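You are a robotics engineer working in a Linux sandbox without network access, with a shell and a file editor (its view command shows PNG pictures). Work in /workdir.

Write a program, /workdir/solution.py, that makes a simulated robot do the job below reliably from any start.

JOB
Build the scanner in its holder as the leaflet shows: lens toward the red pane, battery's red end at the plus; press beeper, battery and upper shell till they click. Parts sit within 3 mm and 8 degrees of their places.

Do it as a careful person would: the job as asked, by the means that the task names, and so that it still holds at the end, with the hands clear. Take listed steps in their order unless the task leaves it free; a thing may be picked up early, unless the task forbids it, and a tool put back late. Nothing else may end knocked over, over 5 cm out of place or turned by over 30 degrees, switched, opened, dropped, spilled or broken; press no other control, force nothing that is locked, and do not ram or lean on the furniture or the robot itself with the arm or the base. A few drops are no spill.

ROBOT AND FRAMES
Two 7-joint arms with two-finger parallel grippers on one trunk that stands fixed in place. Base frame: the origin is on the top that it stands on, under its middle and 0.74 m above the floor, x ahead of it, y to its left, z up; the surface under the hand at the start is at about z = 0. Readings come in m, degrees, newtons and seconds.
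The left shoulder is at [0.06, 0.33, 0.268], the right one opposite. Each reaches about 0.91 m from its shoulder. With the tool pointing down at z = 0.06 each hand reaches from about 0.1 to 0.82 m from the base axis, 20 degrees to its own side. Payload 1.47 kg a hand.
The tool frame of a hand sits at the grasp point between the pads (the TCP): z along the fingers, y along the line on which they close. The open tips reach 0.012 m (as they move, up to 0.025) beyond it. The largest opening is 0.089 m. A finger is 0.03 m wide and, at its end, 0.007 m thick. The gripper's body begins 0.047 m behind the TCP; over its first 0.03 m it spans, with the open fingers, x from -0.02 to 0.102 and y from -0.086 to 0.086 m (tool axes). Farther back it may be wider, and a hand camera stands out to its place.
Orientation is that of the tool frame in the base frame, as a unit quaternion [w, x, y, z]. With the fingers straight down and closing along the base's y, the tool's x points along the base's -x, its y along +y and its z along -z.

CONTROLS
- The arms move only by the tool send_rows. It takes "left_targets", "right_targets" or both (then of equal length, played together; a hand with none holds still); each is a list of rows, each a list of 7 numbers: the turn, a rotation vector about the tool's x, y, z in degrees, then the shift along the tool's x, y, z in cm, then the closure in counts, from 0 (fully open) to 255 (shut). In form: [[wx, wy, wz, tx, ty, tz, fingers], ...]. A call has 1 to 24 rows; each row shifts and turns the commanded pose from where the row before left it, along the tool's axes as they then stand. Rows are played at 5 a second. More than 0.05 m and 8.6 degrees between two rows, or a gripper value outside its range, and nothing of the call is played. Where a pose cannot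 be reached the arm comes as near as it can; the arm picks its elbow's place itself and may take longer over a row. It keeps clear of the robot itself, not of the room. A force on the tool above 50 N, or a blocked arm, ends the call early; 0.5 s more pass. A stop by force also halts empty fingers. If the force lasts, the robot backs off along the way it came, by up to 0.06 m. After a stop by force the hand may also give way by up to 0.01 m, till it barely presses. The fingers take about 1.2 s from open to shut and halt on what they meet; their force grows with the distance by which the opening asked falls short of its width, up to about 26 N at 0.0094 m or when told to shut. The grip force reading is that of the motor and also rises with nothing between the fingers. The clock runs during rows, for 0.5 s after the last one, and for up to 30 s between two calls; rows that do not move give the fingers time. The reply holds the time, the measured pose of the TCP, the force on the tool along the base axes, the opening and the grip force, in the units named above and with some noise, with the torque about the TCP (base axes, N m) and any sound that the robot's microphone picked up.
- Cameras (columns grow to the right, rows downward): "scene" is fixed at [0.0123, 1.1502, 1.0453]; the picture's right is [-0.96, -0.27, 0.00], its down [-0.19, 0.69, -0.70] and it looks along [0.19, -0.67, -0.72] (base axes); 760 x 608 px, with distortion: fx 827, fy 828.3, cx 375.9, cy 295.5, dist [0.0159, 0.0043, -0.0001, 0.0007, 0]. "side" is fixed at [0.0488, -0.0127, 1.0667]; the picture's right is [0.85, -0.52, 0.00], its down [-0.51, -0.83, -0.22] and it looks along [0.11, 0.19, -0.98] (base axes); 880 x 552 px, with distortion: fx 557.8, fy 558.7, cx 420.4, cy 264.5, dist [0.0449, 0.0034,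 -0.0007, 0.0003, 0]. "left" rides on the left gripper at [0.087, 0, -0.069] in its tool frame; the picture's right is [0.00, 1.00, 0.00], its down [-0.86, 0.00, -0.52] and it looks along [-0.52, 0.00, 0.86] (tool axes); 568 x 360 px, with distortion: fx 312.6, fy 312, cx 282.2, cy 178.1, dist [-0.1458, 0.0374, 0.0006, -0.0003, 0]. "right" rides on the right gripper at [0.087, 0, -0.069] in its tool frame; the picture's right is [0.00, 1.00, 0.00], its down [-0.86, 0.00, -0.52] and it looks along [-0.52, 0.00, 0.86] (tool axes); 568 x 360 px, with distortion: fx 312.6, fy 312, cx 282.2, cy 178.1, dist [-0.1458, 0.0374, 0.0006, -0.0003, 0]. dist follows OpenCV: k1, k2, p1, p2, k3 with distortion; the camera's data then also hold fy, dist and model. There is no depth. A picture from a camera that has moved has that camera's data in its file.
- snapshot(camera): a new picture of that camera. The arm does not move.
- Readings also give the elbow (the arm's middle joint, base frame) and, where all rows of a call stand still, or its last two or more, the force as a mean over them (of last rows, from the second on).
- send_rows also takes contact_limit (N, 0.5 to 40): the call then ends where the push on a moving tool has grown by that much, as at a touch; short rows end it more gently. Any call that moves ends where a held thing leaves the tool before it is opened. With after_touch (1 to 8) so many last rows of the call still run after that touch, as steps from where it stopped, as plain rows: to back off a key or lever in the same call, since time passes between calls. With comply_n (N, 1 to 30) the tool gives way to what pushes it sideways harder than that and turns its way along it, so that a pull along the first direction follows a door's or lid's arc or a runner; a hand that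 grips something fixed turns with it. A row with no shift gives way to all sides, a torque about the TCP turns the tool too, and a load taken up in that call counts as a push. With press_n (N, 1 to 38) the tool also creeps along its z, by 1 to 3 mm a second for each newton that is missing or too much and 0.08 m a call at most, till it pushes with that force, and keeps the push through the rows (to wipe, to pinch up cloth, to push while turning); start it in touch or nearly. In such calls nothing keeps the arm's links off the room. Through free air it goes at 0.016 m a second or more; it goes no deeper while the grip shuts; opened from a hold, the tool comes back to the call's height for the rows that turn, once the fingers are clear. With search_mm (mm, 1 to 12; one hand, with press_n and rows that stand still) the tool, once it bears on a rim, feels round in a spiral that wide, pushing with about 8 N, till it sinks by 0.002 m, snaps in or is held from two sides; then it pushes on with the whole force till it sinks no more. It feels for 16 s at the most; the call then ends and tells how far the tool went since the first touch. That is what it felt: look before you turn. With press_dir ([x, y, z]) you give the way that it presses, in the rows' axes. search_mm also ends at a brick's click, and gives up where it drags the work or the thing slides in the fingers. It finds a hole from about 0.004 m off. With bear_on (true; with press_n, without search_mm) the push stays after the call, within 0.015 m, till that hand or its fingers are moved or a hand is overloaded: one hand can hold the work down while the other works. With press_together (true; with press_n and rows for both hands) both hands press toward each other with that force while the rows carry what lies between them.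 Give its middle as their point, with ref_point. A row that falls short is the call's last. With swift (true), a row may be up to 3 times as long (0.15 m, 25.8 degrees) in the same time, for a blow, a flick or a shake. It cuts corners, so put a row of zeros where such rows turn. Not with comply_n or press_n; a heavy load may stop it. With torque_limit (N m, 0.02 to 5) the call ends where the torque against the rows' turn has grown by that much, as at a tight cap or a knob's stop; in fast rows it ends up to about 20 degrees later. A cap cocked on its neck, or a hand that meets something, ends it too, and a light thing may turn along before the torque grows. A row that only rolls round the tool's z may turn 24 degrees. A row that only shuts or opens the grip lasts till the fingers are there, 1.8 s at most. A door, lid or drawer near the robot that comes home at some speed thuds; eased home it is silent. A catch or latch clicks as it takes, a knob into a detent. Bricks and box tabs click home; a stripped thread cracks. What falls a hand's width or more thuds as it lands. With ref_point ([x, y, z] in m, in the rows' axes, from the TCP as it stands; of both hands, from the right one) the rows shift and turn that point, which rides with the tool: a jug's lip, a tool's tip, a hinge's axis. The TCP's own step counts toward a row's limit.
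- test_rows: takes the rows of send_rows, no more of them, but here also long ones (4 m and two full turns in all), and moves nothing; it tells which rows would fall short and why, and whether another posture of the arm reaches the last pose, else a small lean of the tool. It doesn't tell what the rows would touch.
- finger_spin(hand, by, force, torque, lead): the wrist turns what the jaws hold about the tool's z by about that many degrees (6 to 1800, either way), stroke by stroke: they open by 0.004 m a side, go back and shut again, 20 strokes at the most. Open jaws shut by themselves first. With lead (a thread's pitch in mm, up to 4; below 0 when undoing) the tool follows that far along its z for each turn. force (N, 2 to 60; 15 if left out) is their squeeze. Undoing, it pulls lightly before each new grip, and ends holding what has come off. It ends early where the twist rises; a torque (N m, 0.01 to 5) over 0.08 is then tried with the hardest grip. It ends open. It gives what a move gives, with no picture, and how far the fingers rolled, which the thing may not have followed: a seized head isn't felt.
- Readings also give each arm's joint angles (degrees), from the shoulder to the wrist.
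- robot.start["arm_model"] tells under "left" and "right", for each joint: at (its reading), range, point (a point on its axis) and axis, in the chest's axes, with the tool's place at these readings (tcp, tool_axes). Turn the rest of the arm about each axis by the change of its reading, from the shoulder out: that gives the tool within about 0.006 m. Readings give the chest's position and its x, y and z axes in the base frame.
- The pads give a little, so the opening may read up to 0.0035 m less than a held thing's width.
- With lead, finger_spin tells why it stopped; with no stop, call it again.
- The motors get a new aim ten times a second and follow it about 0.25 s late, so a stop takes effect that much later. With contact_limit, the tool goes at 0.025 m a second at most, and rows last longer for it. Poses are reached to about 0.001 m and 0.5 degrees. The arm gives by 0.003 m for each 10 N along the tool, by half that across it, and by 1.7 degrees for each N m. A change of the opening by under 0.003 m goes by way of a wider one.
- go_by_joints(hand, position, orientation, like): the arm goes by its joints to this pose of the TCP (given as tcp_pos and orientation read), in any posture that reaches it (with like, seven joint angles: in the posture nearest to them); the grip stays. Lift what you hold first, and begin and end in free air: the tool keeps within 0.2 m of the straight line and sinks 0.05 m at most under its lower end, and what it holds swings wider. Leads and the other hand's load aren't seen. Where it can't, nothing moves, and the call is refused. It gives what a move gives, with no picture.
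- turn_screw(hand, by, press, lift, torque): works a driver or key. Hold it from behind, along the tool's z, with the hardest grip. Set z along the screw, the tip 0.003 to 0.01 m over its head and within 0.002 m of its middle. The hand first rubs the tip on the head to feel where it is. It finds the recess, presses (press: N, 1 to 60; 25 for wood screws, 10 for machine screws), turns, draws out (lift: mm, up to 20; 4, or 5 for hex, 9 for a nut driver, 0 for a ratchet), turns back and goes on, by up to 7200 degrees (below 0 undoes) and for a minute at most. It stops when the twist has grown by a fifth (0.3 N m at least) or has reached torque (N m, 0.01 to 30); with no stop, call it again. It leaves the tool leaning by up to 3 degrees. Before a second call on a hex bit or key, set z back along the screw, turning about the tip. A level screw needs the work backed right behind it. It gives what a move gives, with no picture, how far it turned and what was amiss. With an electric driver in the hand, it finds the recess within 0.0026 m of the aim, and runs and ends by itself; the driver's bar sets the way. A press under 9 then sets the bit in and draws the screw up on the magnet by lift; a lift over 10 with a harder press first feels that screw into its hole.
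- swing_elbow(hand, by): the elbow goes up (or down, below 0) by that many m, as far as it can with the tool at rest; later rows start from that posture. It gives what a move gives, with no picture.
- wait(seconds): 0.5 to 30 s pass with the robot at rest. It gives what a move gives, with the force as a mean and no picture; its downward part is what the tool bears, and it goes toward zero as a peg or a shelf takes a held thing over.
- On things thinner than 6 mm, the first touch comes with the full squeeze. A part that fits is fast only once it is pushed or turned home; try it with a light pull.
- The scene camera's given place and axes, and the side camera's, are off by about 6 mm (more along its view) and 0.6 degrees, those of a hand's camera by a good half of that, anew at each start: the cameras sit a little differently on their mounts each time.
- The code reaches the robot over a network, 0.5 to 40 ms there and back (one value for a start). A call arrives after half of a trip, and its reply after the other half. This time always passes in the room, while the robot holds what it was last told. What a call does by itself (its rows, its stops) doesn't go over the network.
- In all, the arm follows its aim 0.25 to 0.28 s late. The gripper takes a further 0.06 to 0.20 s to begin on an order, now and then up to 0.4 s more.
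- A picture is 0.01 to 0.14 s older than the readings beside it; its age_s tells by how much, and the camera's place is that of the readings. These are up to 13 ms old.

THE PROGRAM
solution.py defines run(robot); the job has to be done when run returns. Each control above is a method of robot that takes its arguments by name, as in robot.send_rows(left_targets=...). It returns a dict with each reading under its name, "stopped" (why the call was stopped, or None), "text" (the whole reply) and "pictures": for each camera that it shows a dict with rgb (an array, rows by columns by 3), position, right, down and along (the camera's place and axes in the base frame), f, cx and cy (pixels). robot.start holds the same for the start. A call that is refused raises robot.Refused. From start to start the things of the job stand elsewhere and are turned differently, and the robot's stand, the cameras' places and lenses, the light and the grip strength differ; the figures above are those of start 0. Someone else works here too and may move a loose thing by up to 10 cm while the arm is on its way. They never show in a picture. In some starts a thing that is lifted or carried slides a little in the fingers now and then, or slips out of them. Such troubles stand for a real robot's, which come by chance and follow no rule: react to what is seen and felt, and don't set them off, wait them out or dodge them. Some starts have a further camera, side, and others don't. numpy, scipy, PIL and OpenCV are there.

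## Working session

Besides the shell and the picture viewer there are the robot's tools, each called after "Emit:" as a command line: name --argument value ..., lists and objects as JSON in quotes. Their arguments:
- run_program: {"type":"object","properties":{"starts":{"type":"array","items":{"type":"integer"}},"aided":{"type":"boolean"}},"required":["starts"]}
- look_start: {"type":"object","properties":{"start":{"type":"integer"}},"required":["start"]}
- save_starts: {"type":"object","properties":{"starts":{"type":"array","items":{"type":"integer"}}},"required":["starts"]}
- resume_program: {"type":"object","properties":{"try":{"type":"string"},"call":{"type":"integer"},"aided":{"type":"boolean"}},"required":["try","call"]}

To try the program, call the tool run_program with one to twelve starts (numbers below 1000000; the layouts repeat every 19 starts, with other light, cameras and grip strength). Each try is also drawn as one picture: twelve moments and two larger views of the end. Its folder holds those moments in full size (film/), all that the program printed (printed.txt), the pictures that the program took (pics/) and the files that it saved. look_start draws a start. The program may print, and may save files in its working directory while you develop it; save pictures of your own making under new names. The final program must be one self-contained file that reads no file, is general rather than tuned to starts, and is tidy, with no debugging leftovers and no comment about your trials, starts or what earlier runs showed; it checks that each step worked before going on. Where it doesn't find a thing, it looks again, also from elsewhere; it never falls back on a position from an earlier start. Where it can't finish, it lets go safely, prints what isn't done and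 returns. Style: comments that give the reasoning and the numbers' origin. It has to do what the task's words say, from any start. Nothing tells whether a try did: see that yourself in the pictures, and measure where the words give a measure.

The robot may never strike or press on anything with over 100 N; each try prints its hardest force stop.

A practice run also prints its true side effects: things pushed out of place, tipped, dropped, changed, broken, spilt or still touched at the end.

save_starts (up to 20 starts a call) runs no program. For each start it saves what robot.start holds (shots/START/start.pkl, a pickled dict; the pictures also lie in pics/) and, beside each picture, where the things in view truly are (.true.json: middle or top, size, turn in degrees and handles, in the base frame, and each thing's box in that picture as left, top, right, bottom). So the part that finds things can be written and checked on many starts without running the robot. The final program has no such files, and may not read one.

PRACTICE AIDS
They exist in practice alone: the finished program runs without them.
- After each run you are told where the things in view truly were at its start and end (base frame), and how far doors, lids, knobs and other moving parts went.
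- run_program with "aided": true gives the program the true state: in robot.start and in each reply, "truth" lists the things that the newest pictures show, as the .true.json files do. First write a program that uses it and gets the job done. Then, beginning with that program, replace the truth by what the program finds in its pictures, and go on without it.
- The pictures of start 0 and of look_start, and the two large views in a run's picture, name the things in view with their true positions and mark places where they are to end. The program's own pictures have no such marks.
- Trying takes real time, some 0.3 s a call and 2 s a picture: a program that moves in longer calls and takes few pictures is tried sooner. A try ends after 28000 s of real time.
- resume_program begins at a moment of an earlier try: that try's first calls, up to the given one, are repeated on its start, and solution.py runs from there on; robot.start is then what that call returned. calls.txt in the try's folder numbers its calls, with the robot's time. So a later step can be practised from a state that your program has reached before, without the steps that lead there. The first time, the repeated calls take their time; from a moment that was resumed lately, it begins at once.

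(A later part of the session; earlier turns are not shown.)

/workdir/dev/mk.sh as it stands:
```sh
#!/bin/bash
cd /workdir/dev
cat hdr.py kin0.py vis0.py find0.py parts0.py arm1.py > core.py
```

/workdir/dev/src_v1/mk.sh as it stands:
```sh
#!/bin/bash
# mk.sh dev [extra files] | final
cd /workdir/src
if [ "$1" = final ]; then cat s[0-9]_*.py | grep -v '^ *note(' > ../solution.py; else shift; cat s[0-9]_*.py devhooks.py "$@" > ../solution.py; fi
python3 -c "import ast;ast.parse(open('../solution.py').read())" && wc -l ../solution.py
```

```bash
cd /workdir/src; wc -l *.py; cat mk.sh; ls /workdir; ls /workdir/dev | head -100
```

```text
    71 devhooks.py
    26 drops.py
    47 e1.py
     3 ed.py
    24 lib.py
    20 lift.py
    12 s0_hdr.py
   201 s1_geo.py
   185 s2_things.py
   325 s3_vis.py
   172 s4_table.py
   120 s4b_fallen.py
    75 s5_kin.py
   396 s6_arm.py
   175 s7_plan.py
   527 s8_job.py
    25 t1.py
    17 t10.py
    14 t11.py
    15 t12.py
    16 t13.py
    11 t14.py
    11 t15.py
    32 t16.py
    23 t17.py
    13 t18.py
    15 t19.py
    31 t2.py
    18 t20.py
     9 t21.py
    16 t22.py
    12 t23.py
    10 t24.py
    23 t25.py
     8 t26.py
    21 t27.py
    11 t28.py
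    17 t29.py
    19 t3.py
     6 t30.py
    10 t31.py
    49 t32.py
    27 t33.py
    13 t34.py
    17 t35.py
    19 t36.py
    13 t37.py
    27 t38.py
    12 t39.py
    12 t4.py
    25 t40.py
    12 t5.py
     4 t6.py
    29 t7.py
    18 t8.py
    17 t9.py
    24 x1.py
    17 x2.py
    29 x3.py
    26 x4.py
    27 x5.py
  3199 total
#!/bin/bash
# mk.sh dev [extra files] | final
cd /workdir/src
if [ "$1" = final ]; then cat s[0-9]*_*.py | grep -v '^ *note(' > ../solution.py; else shift; cat s[0-9]*_*.py devhooks.py "$@" > ../solution.py; fi
python3 -c "import ast;ast.parse(open('../solution.py').read())" && wc -l ../solution.py
cn.py
dev
gam.py
lg.py
lint.py
lr.sh
lv.sh
mont.py
pics
runs
shots
solution.py
src
start0
tr.py
arm0.py
arm1.py
ba2.py
core.py
e1.py
e2.py
e3.py
e4.py
e5.py
e6.py
f1.py
f2.py
f3.py
final_039.py
find0.py
h1.pk
h2.pk
hdr.py
holders.pk
job1.py
k003L.npy
kin.py
kin0.py
m1.py
m10.py
m2.py
m3.py
m4.py
m5.py
m6.py
m7.py
m8.py
m9.py
meas.py
mk.sh
mv.py
o1.py
o2.py
o3.py
o4.py
o5.py
o6.py
o7.py
p1.py
p2.py
parts0.py
r003.pk
show.py
src_v1
src_v2
src_v3
vis0.py
x1.py
x2.py
x3.py
x4.py
x5.py
x6.py
xlib.py
```

```bash
cd /workdir/src; cat s8_job.py
```

```text
# -------------------------------------------------------------------------------------------------
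# The job

ATTEMPTS, REPEATS = 30, 6  # for one part: in all (a new plan after a look counts), and ending the same way
# The hand's x, y, z and lean for four pictures that show one half of the table; what the fingers hide
# in one, another shows.
SURVEY = ((0.32, 0.47, 0.31, 0), (0.48, 0.42, 0.32, 15), (0.46, 0.15, 0.34, 30), (0.33, 0.08, 0.31, 0))
NO_MARKS = -0.1  # marks rated lower belie a pose: a part's outline may fit it though the part is turned
FITS = 0.5  # share of fitting edges: a thing in its right pose gets 0.6 to 0.95, a wrong pose 0.3 or so


class Moved(Failed):
    """A part is not where the plan had it."""


class Job:
    def __init__(self, robot):
        self.cell = Cell(robot)
        self.arms, self.table, self.places = self.cell.arms, self.cell.table, self.cell.table.places
        self.troubles = (Failed, robot.Refused)
        self.done, self.clicked = set(), self.cell.clicked
        self.racked = {part for part in PARTS if part.in_rack}  # those whose places follow from the rack's
        self.holder_views = None  # (arm, pictures) of the holder when all was last well there
        self.survey_shifts = itertools.cycle(((0, 0), (0.04, 15), (-0.04, -15)))  # outward (m) and turn
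        self.searches = 0  # since a part was last taken

    @property
    def holder_middle(self):
        return self.places[HOLDER]((0.004, 0.003, 0.025))

    # Finding things

    def survey(self):
        """Pictures of the whole table from high above it, each time from a little elsewhere."""
        shift, turn = next(self.survey_shifts)
        views = [view for arm in self.arms for view in arm.look_from(
            [hand_pose((x, arm.side * (y + shift), z), arm.side * turn, lean) for x, y, z, lean in SURVEY])]
        for view in views:
            view.free = ndimage.minimum_filter(view.free, 21)  # uncalibrated, the fingers' masks are 10 px off
        return views

    def get_bearings(self):
        """Find the leaflet and the holder, calibrate both cameras, then find everything else."""
        for arm in self.arms:
            arm.rise(0.32)  # over the leaflet, wherever it stands
            arm.rest = arm.q
        for arm in self.arms:
            arm.rest = arm.plan([hand_pose((0.26, 0.53 * arm.side, 0.25), 45 * arm.side)])[1]
            arm.park()
        views = self.survey()
        self.table.sight_mat(views)
        note(f"   mat {self.table.mat.ravel() * 1000}")
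        share, pose = self.table.sight_leaflet(views)
        note(f"   leaflet {share:.2f} {sp(pose)}")
        if share < FITS:
            raise Failed("the leaflet was not found")
        self.places[LEAFLET] = pose
        merit, pose = self.table.sight(Finder(HOLDER), views)
        note(f"   holder {merit:.2f} {sp(pose)}")
        if merit < LIKELY:
            raise Failed("the holder was not found")
        self.places[HOLDER] = pose
        for arm in self.arms[::-1]:
            self.calibrate(arm)
        self.take_stock(views)

    def calibrate(self, arm):
        """Fit the camera's mount and the holder's pose to views of the holder from all sides."""
        middle = self.places[HOLDER]((0.008, 0.005, TRAVEL_HEIGHT))
        outward = bearing(middle - arm.kin.shoulder)
        views = arm.look_from([hand_pose(middle + UP * lean * MM / 2, outward + turn, lean) * at(-lean, 0)
                               for turn, lean in ((-110, 0), (-40, 0), (0, 30), (40, 0), (110, 0))])
        if len(views) < 3:
            raise Failed(f"the {arm.name} hand does not get round the holder")
        holder, share = refine(HOLDER, self.places[HOLDER], views, FLAT, (16, 12, 8, 5, 3, 2, 1.5, 1.5), calibrate=True)
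        note(f"   calibrated {arm.name} {len(views)} {sp(holder)} {share:.2f} {sm(arm.mount)}")
        if share < 0.7:
            raise Failed(f"the {arm.name} camera could not be calibrated on the holder")
        self.places[HOLDER], self.holder_views = holder, (arm, views[::2])

    def take_stock(self, views):
        """Note where the loose things are. The plainest come first, so they explain their look-alikes."""
        loose = [part for part in (UPPER, LOWER, TRIGGER, BOARD, SWITCH, ENGINE, BEEPER) if part not in self.done]
        rack = self.places.get(RACK)
        for shape in (RACK, *self.racked, *loose):
            self.places.pop(shape, None)
        merit, pose = self.table.sight(Finder(RACK if rack else FULL_RACK), self.knowing(views))
        note(f"   stock rack {merit:.2f} {sp(pose)} {versus(RACK, pose)}")
        if merit > LIKELY:
            rack = min(pose, pose * at(0, 0, 0, 180), key=lambda guess: guess.gap(rack or pose)[1])
        if rack is None:
            raise Failed("the rack was not found")
        self.place_rack(rack)
        if UPPER in loose and LOWER in loose:  # they have one outline, so each also fits the other, but less well
            loose[:2] = sorted(loose[:2], key=lambda shell: -self.table.sight(Finder(shell), views)[0])
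        for part in loose:
            merit, pose = self.table.sight(Finder(part), views)
            note(f"   stock {part.name:14} {merit:.2f} {sp(pose)} {versus(part, pose)}")
            if merit > LIKELY:
                self.places[part] = pose

    def place_rack(self, pose):
        self.places.update({RACK: pose, **{part: pose * part.in_rack for part in self.racked}})

    def refit_rack(self, views):
        """The survey places the rack to 4 mm or so, and it slides when something falls on it."""
        rack = self.places[RACK]
        pose, share = refine(RACK, rack, views, FLAT, (16, 12, 8, 5, 3, 2, 1.5), self.table.others(RACK, rack.t))
        note(f"   rack {share:.2f} {versus(RACK, pose)}")
        if share >= FITS:
            self.place_rack(pose)

    def look_round(self, spot, count, height=TRAVEL_HEIGHT, lean=0):
        """(arm, pictures) of a spot from so many sides, as far as an arm gets there."""
        arm, poses = max(((arm, arm.viewpoints(spot, count, height, lean)) for arm in self.arms),
                         key=lambda way: (len(way[1]), not way[0].is_parked(), way[0].side * spot[1]))
        return arm, arm.look_from(poses)

    def knowing(self, views):
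        for view in views:
            view.expect(self.table.others())
        return views

    def holder_again(self):
        """The last pictures of the holder, taken anew: a part that has fallen there may have the very
        colours of what it lies on, and then shows only as a change."""
        arm, before = self.holder_views
        views = arm.look_from([view.hand for view in before], [view.posture for view in before])
        for view in views:
            view.compare(min(before, key=lambda old: old.hand.gap(view.hand)[1]), self.holder_middle)
        return views

    def search(self, part):
        """Find a part that may lie anyhow: first round where it was lost, then all over the table."""
        around, holder, tried, best = self.table.lost.get(part), [], [], (LIKELY, None)
        # If the last find did not lead to a hold, it takes a better one to end the search early.
        enough, self.searches = 1.05 + 0.1 * self.searches, self.searches + 1
        for wide in (False, True)[around is None or part in self.racked:]:  # the whole rack may have moved
            if not holder and (wide or np.linalg.norm(around[:2] - self.holder_middle[:2]) < 0.22):
                holder = self.holder_again()
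            if wide:
                views = self.survey()
                self.take_stock(views)  # what is noted of the others may be wrong or stale, and so hide it
            else:
                views = self.look_round(around * (1, 1, 0), 3, 0.22, 10)[1]  # these show 15 cm round it
            spots = [self.places.pop(part)(part.middle)] if part in self.places else []
            self.racked.discard(part)
            spots += list(leads(self.table, part, self.knowing(views) + holder))
            if around is not None:  # it may well lie where it was lost, and not stand out there
                spots.insert(1, np.r_[around[:2], self.table.floor(around) + 0.008])
            for spot in spots:
                if len(tried) >= 3 + 4 * wide or any(np.linalg.norm(spot - other) < 0.02 for other in tried):
                    continue
                tried.append(spot)
                # Slanting views also show the marks on the part's sides.
                views = self.look_round(spot, 4, TRAVEL_HEIGHT, -12)[1]
                if len(views) > 1:
                    if self.table.floor(spot) == RACK_TOP * MM:
                        self.refit_rack(views)
                    views = self.knowing(views) + holder * (self.table.floor(spot) == PLATE_TOP * MM)
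                    merit, pose = locate(self.table, part, views, spot, self.cell.random)
                    note(f"   search {part.name} at {spot * 1000} views {len(views)} {merit:.2f} {sp(pose)} {versus(part, pose)}")
                    best = max(best, (merit, pose), key=lambda found: found[0])
                if best[0] > enough:
                    break
            if best[0] > enough:
                break
        if best[1] is None:
            raise Failed(f"the {part.name} was not found")
        self.places[part] = self.table.foot_first(part, best[1])

    # Handling

    def goal(self, part):
        nest = self.places[HOLDER] * at(0, 0, PLATE_TOP)
        return nest if part is LOWER else (self.places[LOWER] if LOWER in self.done else nest) * part.seat

    def give_up_on(self, part, spot, trouble):
        """Forget where a part is, so that the next attempt begins with a search round a spot."""
        self.table.lose(part, spot)
        raise trouble

    def confirm(self, pick, expected):
        """Look at the part from the hand above it; returns the picture and the part's pose."""
        part, view = pick.grip.part, pick.arm.look()
        if part in self.racked:
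            self.refit_rack([view])
            expected = min(part.twins(self.places[part]), key=lambda twin: twin.gap(expected)[1])
        if view.shows(expected(part.points)).sum() < 30:
            return view, expected  # a hand that leans back looks past it
        share, pose = self.table.track(part, expected, view)
        marks = view.marks(part, pose, self.table.others(part, pose.t))
        note(f"   confirm {share:.2f} {marks:.2f} {versus(part, pose)}")
        # Marks make up for the faint edges of a mirroring part. Their lack in this one view does not
        # overrule a search, which has seen them from all sides.
        if share + 0.2 * max(marks, 0) < FITS or (marks < NO_MARKS and part not in self.table.lost):
            self.give_up_on(part, expected.t, Moved)
        pose = min(part.twins(pose), key=lambda twin: twin.gap(expected)[1])
        if part is BEEPER and pose.tilt < 45:
            pose = Pose(expected.R, pose.t)  # it is round, so any heading will do
        self.places[part] = pose
        self.racked.discard(part)
        distance, angle = pose.gap(pick.pose)
        if distance > 8 * MM or angle > 15:
            raise Moved
        return view, pose

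    def pick(self, pick):
        """Take a part, looking twice on the way down."""
        arm, grip, part = pick.arm, copy.copy(pick.grip), pick.grip.part
        arm.travel(above(pick.pose * grip.tool), pick.q)
        first, pose = self.confirm(pick, pick.pose)
        arm.open_to(grip.width + pick.spare)
        arm.check_way(pose * grip.tool)
        clear = pose(part.corners)[:, 2].max() - lowest_tip(pose * grip.tool, grip.width) + 4 * MM
        arm.move(backed_off(pose * grip.tool, clear + 0.015), settle=2)
        second, nearer = self.confirm(pick, pose)
        fits = [refine(part, guess, [first, second], FLAT, (3, 2, 1.5), self.table.others(part, pose.t))
                for guess in [nearer] + [pose] * (pose.gap(nearer)[0] < 5 * MM)]
        both = max(fits, key=lambda fit: fit[1])[0]
        pose = Pose(pose.R if part is BEEPER and pose.tilt < 45 else both.R, both.t)
        note(f"   both {versus(part, pose)}")
        target = pose * grip.tool
        arm.align(backed_off(target, clear))
        landed = arm.feel(target, 5, step=0.003)
        # The joints' friction may leave the hand short, and a flat part has no millimetre to spare.
        if not landed and arm.pose.t[2] > target.t[2] + 0.5 * MM:
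            arm.feel(target, 3)
        if arm.pose.t[2] < target.t[2] + 2 * MM:
            arm.set_fingers(SHUT)
        note(f"   shut {arm.width * 1000:.1f} of {grip.width * 1000:.1f} {(arm.pose.t - target.t) * 1000} {landed}")
        if arm.closure != SHUT or abs(arm.width - grip.width) > 2.5 * MM:
            arm.barred.append(target)
            self.give_up_on(part, pose.t, Failed(f"the fingers did not get a proper hold of the {part.name}"))
        # The pads centre and square the part; along and up the pads it stays where it was seen.
        held = grip.tool.inv()
        held.t[::2] = (arm.pose.inv() * pose).t[::2]
        grip.tool, arm.load = held.inv(), grip
        grip.seen = refine(part, held, [arm.look().from_hand()], (1e-3, 3, 3, 0.2, 0.2, 0.5), (3, 2, 1.5))[0]
        note(f"   baseline {sp(held.inv() * grip.seen)}")
        del self.places[part]
        self.table.lost.pop(part, None)
        self.searches = 0

    def check_hold(self, arm):
        """Follow a part that has slid between the pads, by comparing with its picture at the pick.

        One camera cannot tell a slide along the pads from one across them, so it is taken to be
        downward or upward: that is how weight and pushes act. Returns the picture.
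        """
        grip, view = arm.load, arm.look()
        down = -view.hand.R[2] * (1, 0, 1)
        fits = [refine(grip.part, grip.seen.shifted(down * slide * MM), [view.from_hand()],
                       (0.3, 0.3, 1.5, 1e-3, 2, 1e-3), (2.5, 1.5, 1.5)) for slide in range(-4, 13, 2)]
        seen, share = max(fits, key=lambda fit: fit[1] - 8 * fit[0].gap(grip.seen)[0])
        slide = (seen.t - grip.seen.t) @ down
        note(f"   hold {share:.2f} slide {slide * 1000:.1f} width {arm.width * 1000:.1f} true {true_slip(arm)}")
        if share < FITS or abs(arm.width - grip.width) > 2.5 * MM:
            grip.seen = None
            raise Failed(f"the {grip.part.name} has turned in the fingers")
        if abs(slide) > 1.5 * MM:  # less is within the scatter of the fit
            grip.tool = grip.tool.inv().shifted(down * slide).inv()
            grip.seen = grip.seen.shifted(down * slide)
        return view

    def put_down(self, put):
        """Set the held part down on the mat, by feel."""
        arm, part, grip = put.arm, put.grip.part, put.arm.load
        target = put.pose * put.grip.tool
        arm.travel(above(target), put.q)
        arm.check_way(target)
        arm.move(target.raised(0.025))
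        if not arm.feel(target.raised(-0.008), 3):
            raise Failed(f"the {part.name} did not meet the table")
        note(f"   put {(arm.pose.t - target.t) * 1000} true {true_slip(arm)}")
        self.places[part] = standing(part, Pose(put.pose.R, (arm.pose * grip.tool.inv()).t))
        if grip.seen is None or abs(arm.pose.t[2] - target.t[2]) > 4 * MM:
            self.table.lose(part, self.places[part].t)
        arm.open_to(arm.width + put.spare)
        arm.rise()

    def hover(self, arm):
        """Hold the part over its seat and see how it hangs and where the shell is; returns its goal."""
        part = arm.load.part
        arm.move(self.goal(part).raised(0.035) * arm.load.tool)
        view = self.check_hold(arm)
        if part is not LOWER:
            self.refit_shell([view], [(part, view.hand * arm.load.tool.inv())])
        arm.align(self.goal(part).raised(0.015) * arm.load.tool)
        return self.goal(part)

    def feel_round(self, arm, place, radius):
        """Rub the held part round on what it has landed on, so that it drops in where it fits."""
        if arm.load.part not in (LOWER, UPPER):
            arm.send([STILL] * 2, press_n=8, search_mm=3)
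            return
        # That push would tilt a long shell in the fingers and slide it off. It gets a lighter one, in
        # four loops of that radius (mm), and turns a little too: half a degree is 0.8 mm at its ends.
        t = np.arange(1, 25) / 24
        loops = radius * abs(np.sin(np.pi * t)) ** 0.7 * np.exp(2j * np.pi * (4 * t + self.cell.random.random()))
        poses = [place * at(xy.real, xy.imag, 0, turn) for xy, turn in zip(loops, 0.5 * np.sin(6 * np.pi * t))]
        arm.send(arm.rows_through([pose * arm.load.tool for pose in poses], 0.01), press_n=3)

    def insert(self, arm):
        """Feel the held part into its seat.

        Camera and arm together are good to about 1 mm, the fits to about half that. So a part often
        lands on a rim, and the hand then feels round for the opening.
        """
        grip, part = arm.load, arm.load.part

        def height():
            return (goal.inv() * arm.pose * grip.tool.inv()).t[2]

        for _ in range(3):
            goal = self.hover(arm)
            arm.feel(goal.raised(-MM) * grip.tool, 4)
            heights, searches = [np.inf, height()], 0
            note(f"   landed {(goal.inv() * arm.pose * grip.tool.inv()).t * 1000}")
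            while heights[-1] > part.low and not self.has_clicked(part) and searches < 3:
                if heights[-1] < min(part.guided, heights[-2] - 0.35 * MM):
                    arm.push(12)
                else:
                    self.feel_round(arm, goal.raised(heights[-1]), 1.7 + 0.5 * searches)
                    searches += 1
                    note(f"   probe {(goal.inv() * arm.pose * grip.tool.inv()).t * 1000}")
                heights.append(height())
            note(f"   heights {np.array(heights[1:]) * 1000} clicked {part in self.clicked} true {true_slip(arm)}")
            if heights[-1] <= part.low or self.has_clicked(part):
                if not len(part.press):
                    arm.push(8)
                return
        raise Failed(f"the {part.name} does not go into its seat")

    def seat(self, seat):
        """Carry the held part over its seat, set it in and let go."""
        arm, part = seat.arm, seat.grip.part
        arm.travel(above(seat.pose * seat.grip.tool), seat.q)
        arm.check_way(seat.pose * arm.load.tool)
        self.insert(arm)
        self.places[part] = self.goal(part)
        arm.open_to(arm.width + 4 * MM)
        arm.move(arm.pose.raised(0.03))

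    def refit_shell(self, views, hiding=()):
        """The shell has half a millimetre of play in the holder, so follow it from picture to picture."""
        shell = self.places[LOWER]
        seen, share = refine(LOWER, shell, views, FLAT, (3, 2, 1.5), self.table.others(LOWER, shell.t) + list(hiding))
        note(f"   shell {share:.2f} {sp(self.goal(LOWER).inv() * seen)}")
        if share >= FITS and seen.gap(shell)[0] < 2 * MM:
            self.places[LOWER] = Pose.flat(*(seen.t + shell.t) / 2, shell.yaw + wrap(seen.yaw - shell.yaw) / 2)

    def has_clicked(self, part):
        return len(part.press) > 0 and part in self.clicked

    def press(self, seat):
        """Press a part with the shut fingertips till it has clicked and is down all over."""
        arm, part, hand = seat.arm, seat.grip.part, seat.pose * seat.grip.tool
        if arm.pose.gap(hand)[0] > 0.05:
            arm.travel(above(hand), seat.q)
        for spot in self.goal(part)(part.press):
            tip = Pose(hand.R, spot - hand.R[:, 2] * tip_reach(0))
            arm.closure = COUNTS[0]
            arm.move(tip.raised(0.025), settle=5)
            arm.move(tip.raised(0.008))
            arm.feel(tip.raised(-0.004), 4)
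            for force in (10, 16, 24, None):
                height = arm.pose.t[2] - tip.t[2]
                note(f"   press {force} {(arm.pose.t - tip.t) * 1000} clicked {part in self.clicked}")
                if force is None or (height < 2 * MM and part in self.clicked) or height > part.guided:
                    break
                arm.push(force)
            arm.move(tip.raised(0.025))
            if height > 4 * MM:
                break  # it lies on something, and pressing elsewhere would only wedge it
        if height > 2 * MM and part not in self.clicked:
            self.give_up_on(part, spot, Failed(f"the {part.name} did not click"))

    def is_seated(self, part, pose):
        return part.is_near(pose, self.goal(part), 2.5 * MM, 7)

    def inspect(self, part):
        """Check from three sides that a part sits as it should, and that those before it still do."""
        arm, views = self.look_round(self.holder_middle, 3)
        if len(views) < 2:
            raise Failed("neither hand gets round the holder")
        if part is not UPPER:
            self.refit_shell(views)
        amiss = []
        for other in [UPPER] if part is UPPER else self.done | {part}:
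            goal = self.places[other] = self.places[LOWER] if other is LOWER else self.goal(other)
            around = self.table.others(other, goal.t)
            fits = [refine(other, start, views, (1, 1, 2, 3, 3, 3), (3, 2, 1.5), around)
                    for start in (goal, goal.raised(4 * MM))]
            pose, share = max(fits, key=lambda fit: fit[1])
            # Amid the shell's many edges an empty seat gets a share of up to 0.5.
            marks = np.mean([view.marks(other, pose, around) for view in views])
            if share < 0.58 or marks < NO_MARKS or not self.is_seated(other, pose):
                amiss.append(other)
            note(f"   inspect {other.name} {share:.2f} {sp(goal.inv() * pose)} {versus(other, goal)}" + " AMISS" * (other in amiss)) if other is part or other in amiss else None
        for other in amiss:
            self.table.lose(other, self.places[other].t)
        self.done = (self.done | {part}) - set(amiss)
        if not amiss:
            self.holder_views = arm, views

    def way_to_clear(self, part):
        """A (pick, put) that takes the nearest loose neighbour away from a part that is hemmed in, or None."""
        spot = self.places[part](part.middle)
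        gaps = {other: np.linalg.norm(self.places[other](other.points) - spot, axis=1).min()
                for other in self.missing if other is not part and other in self.places}
        relays = (Planner(self.cell, other, self.goal(other)).relay(self.places[other])
                  for other in sorted(gaps, key=gaps.get) if gaps[other] < 0.04 + part.size.max() / 2)
        return next(filter(None, relays), None)

    def fetch(self, planner):
        """Take a part to its seat and return how, or else set it down where that will be easier."""
        part, pose = planner.part, self.places[planner.part]
        way = planner.direct(pose)
        # A pick at the very end of a joint's range is left to a relay, if there is an easier one.
        relay = planner.relay(pose) if way is None or way[0].cost > 2.5 else None
        if relay is None and way is None:
            relay = self.way_to_clear(part)
        if relay is None and way is None:
            for arm in self.arms:
                arm.barred.clear()
            self.give_up_on(part, pose.t, Failed(f"neither arm can take the {part.name} where it lies"))
        if way is None or (relay is not None and relay[0].cost < way[0].cost):
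            pick, put = relay
            note(f"   relay {pick.arm.name} {pick.cost:.1f} w {pick.grip.width * 1000:.1f} {sp(pick.pose * pick.grip.tool)} -> {put.cost:.1f} {sp(put.pose)}")
            self.pick(pick)
            self.put_down(put)
            raise Moved
        pick, seat = way
        note(f"   direct {pick.arm.name} {pick.cost:.1f} {seat.cost:.1f} spare {pick.spare}")
        self.pick(pick)
        self.seat(seat)
        return seat

    def fit(self, part):
        """One attempt to get a part from where it is into its seat."""
        self.cell.part = part
        if self.has_clicked(part):
            self.places[part] = self.goal(part)  # pulling at it now would lift the whole scanner
        elif part not in self.places:
            self.search(part)
        planner = Planner(self.cell, part, self.goal(part))
        if not planner.seats:
            raise Failed(f"neither arm reaches the seat of the {part.name}")
        seat = min(planner.seats, key=lambda seat: seat.cost)
        if not self.is_seated(part, self.places[part]):
            seat = self.fetch(planner)
        if len(part.press):
            self.press(seat)
        self.inspect(part)
        if part not in self.done:
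            raise Failed(f"the {part.name} does not sit right")

    def free_hands(self):
        """After a step that went wrong: set down what is held, and lift the hands."""
        for arm in self.arms:
            if arm.closure == SHUT and (not arm.load or self.has_clicked(arm.load.part)):
                arm.open_to(arm.width + 6 * MM)
            arm.rise()
            if arm.load:
                grip = arm.load
                put = next(Planner(self.cell, grip.part, None).puts(arm, grip, arm.pose.t), None)
                if put is None:
                    raise Failed(f"there is no room to set the {grip.part.name} down")
                self.put_down(put)

    def persist(self, step, *arguments):
        """Repeat a step till it works."""
        failures = Counter()
        for _ in range(ATTEMPTS):
            try:
                self.free_hands()
                return step(*arguments)
            except Moved:
                note("   moved")
                continue  # no failure: it only takes a new plan
            except self.troubles as trouble:
                failures[str(trouble)] += not isinstance(trouble, Dropped)  # a slip is chance
                if failures[str(trouble)] == REPEATS:
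                    raise Failed(str(trouble)) from trouble
                print(f"Trying again: {trouble}.")
        raise Failed("too many attempts went wrong")

    @property
    def missing(self):
        return [part for part in PARTS if part not in self.done]

    def build_in(self, part):
        self.persist(self.fit, part)

    def build(self):
        self.persist(self.get_bearings)
        # An inspection may put an earlier part back on the list.
        for _ in range(2 * len(PARTS)):
            if self.missing:
                self.build_in(self.missing[0])

    def withdraw(self):
        """Take the empty hands well clear of the work."""
        for arm in self.arms:
            self.persist(arm.park)

    def let_go(self):
        """The last resort for a part that could not be set down elsewhere: lower it where it is."""
        for arm in self.arms:
            if arm.load:
                arm.feel(arm.pose.raised(-arm.pose.t[2]), 3, step=0.006)
                arm.open_to(arm.width + SPARES[1])
                arm.rise()


def run(robot):
    job = Job(robot)
    for step in (job.build, job.withdraw, job.let_go):
        try:
            step()
        except job.troubles as trouble:
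            print(f"Stopped: {trouble}.")
    missing = [part.name for part in job.missing]
    print("Not fitted: " + ", ".join(missing) + "." if missing else "The scanner is built.")
```

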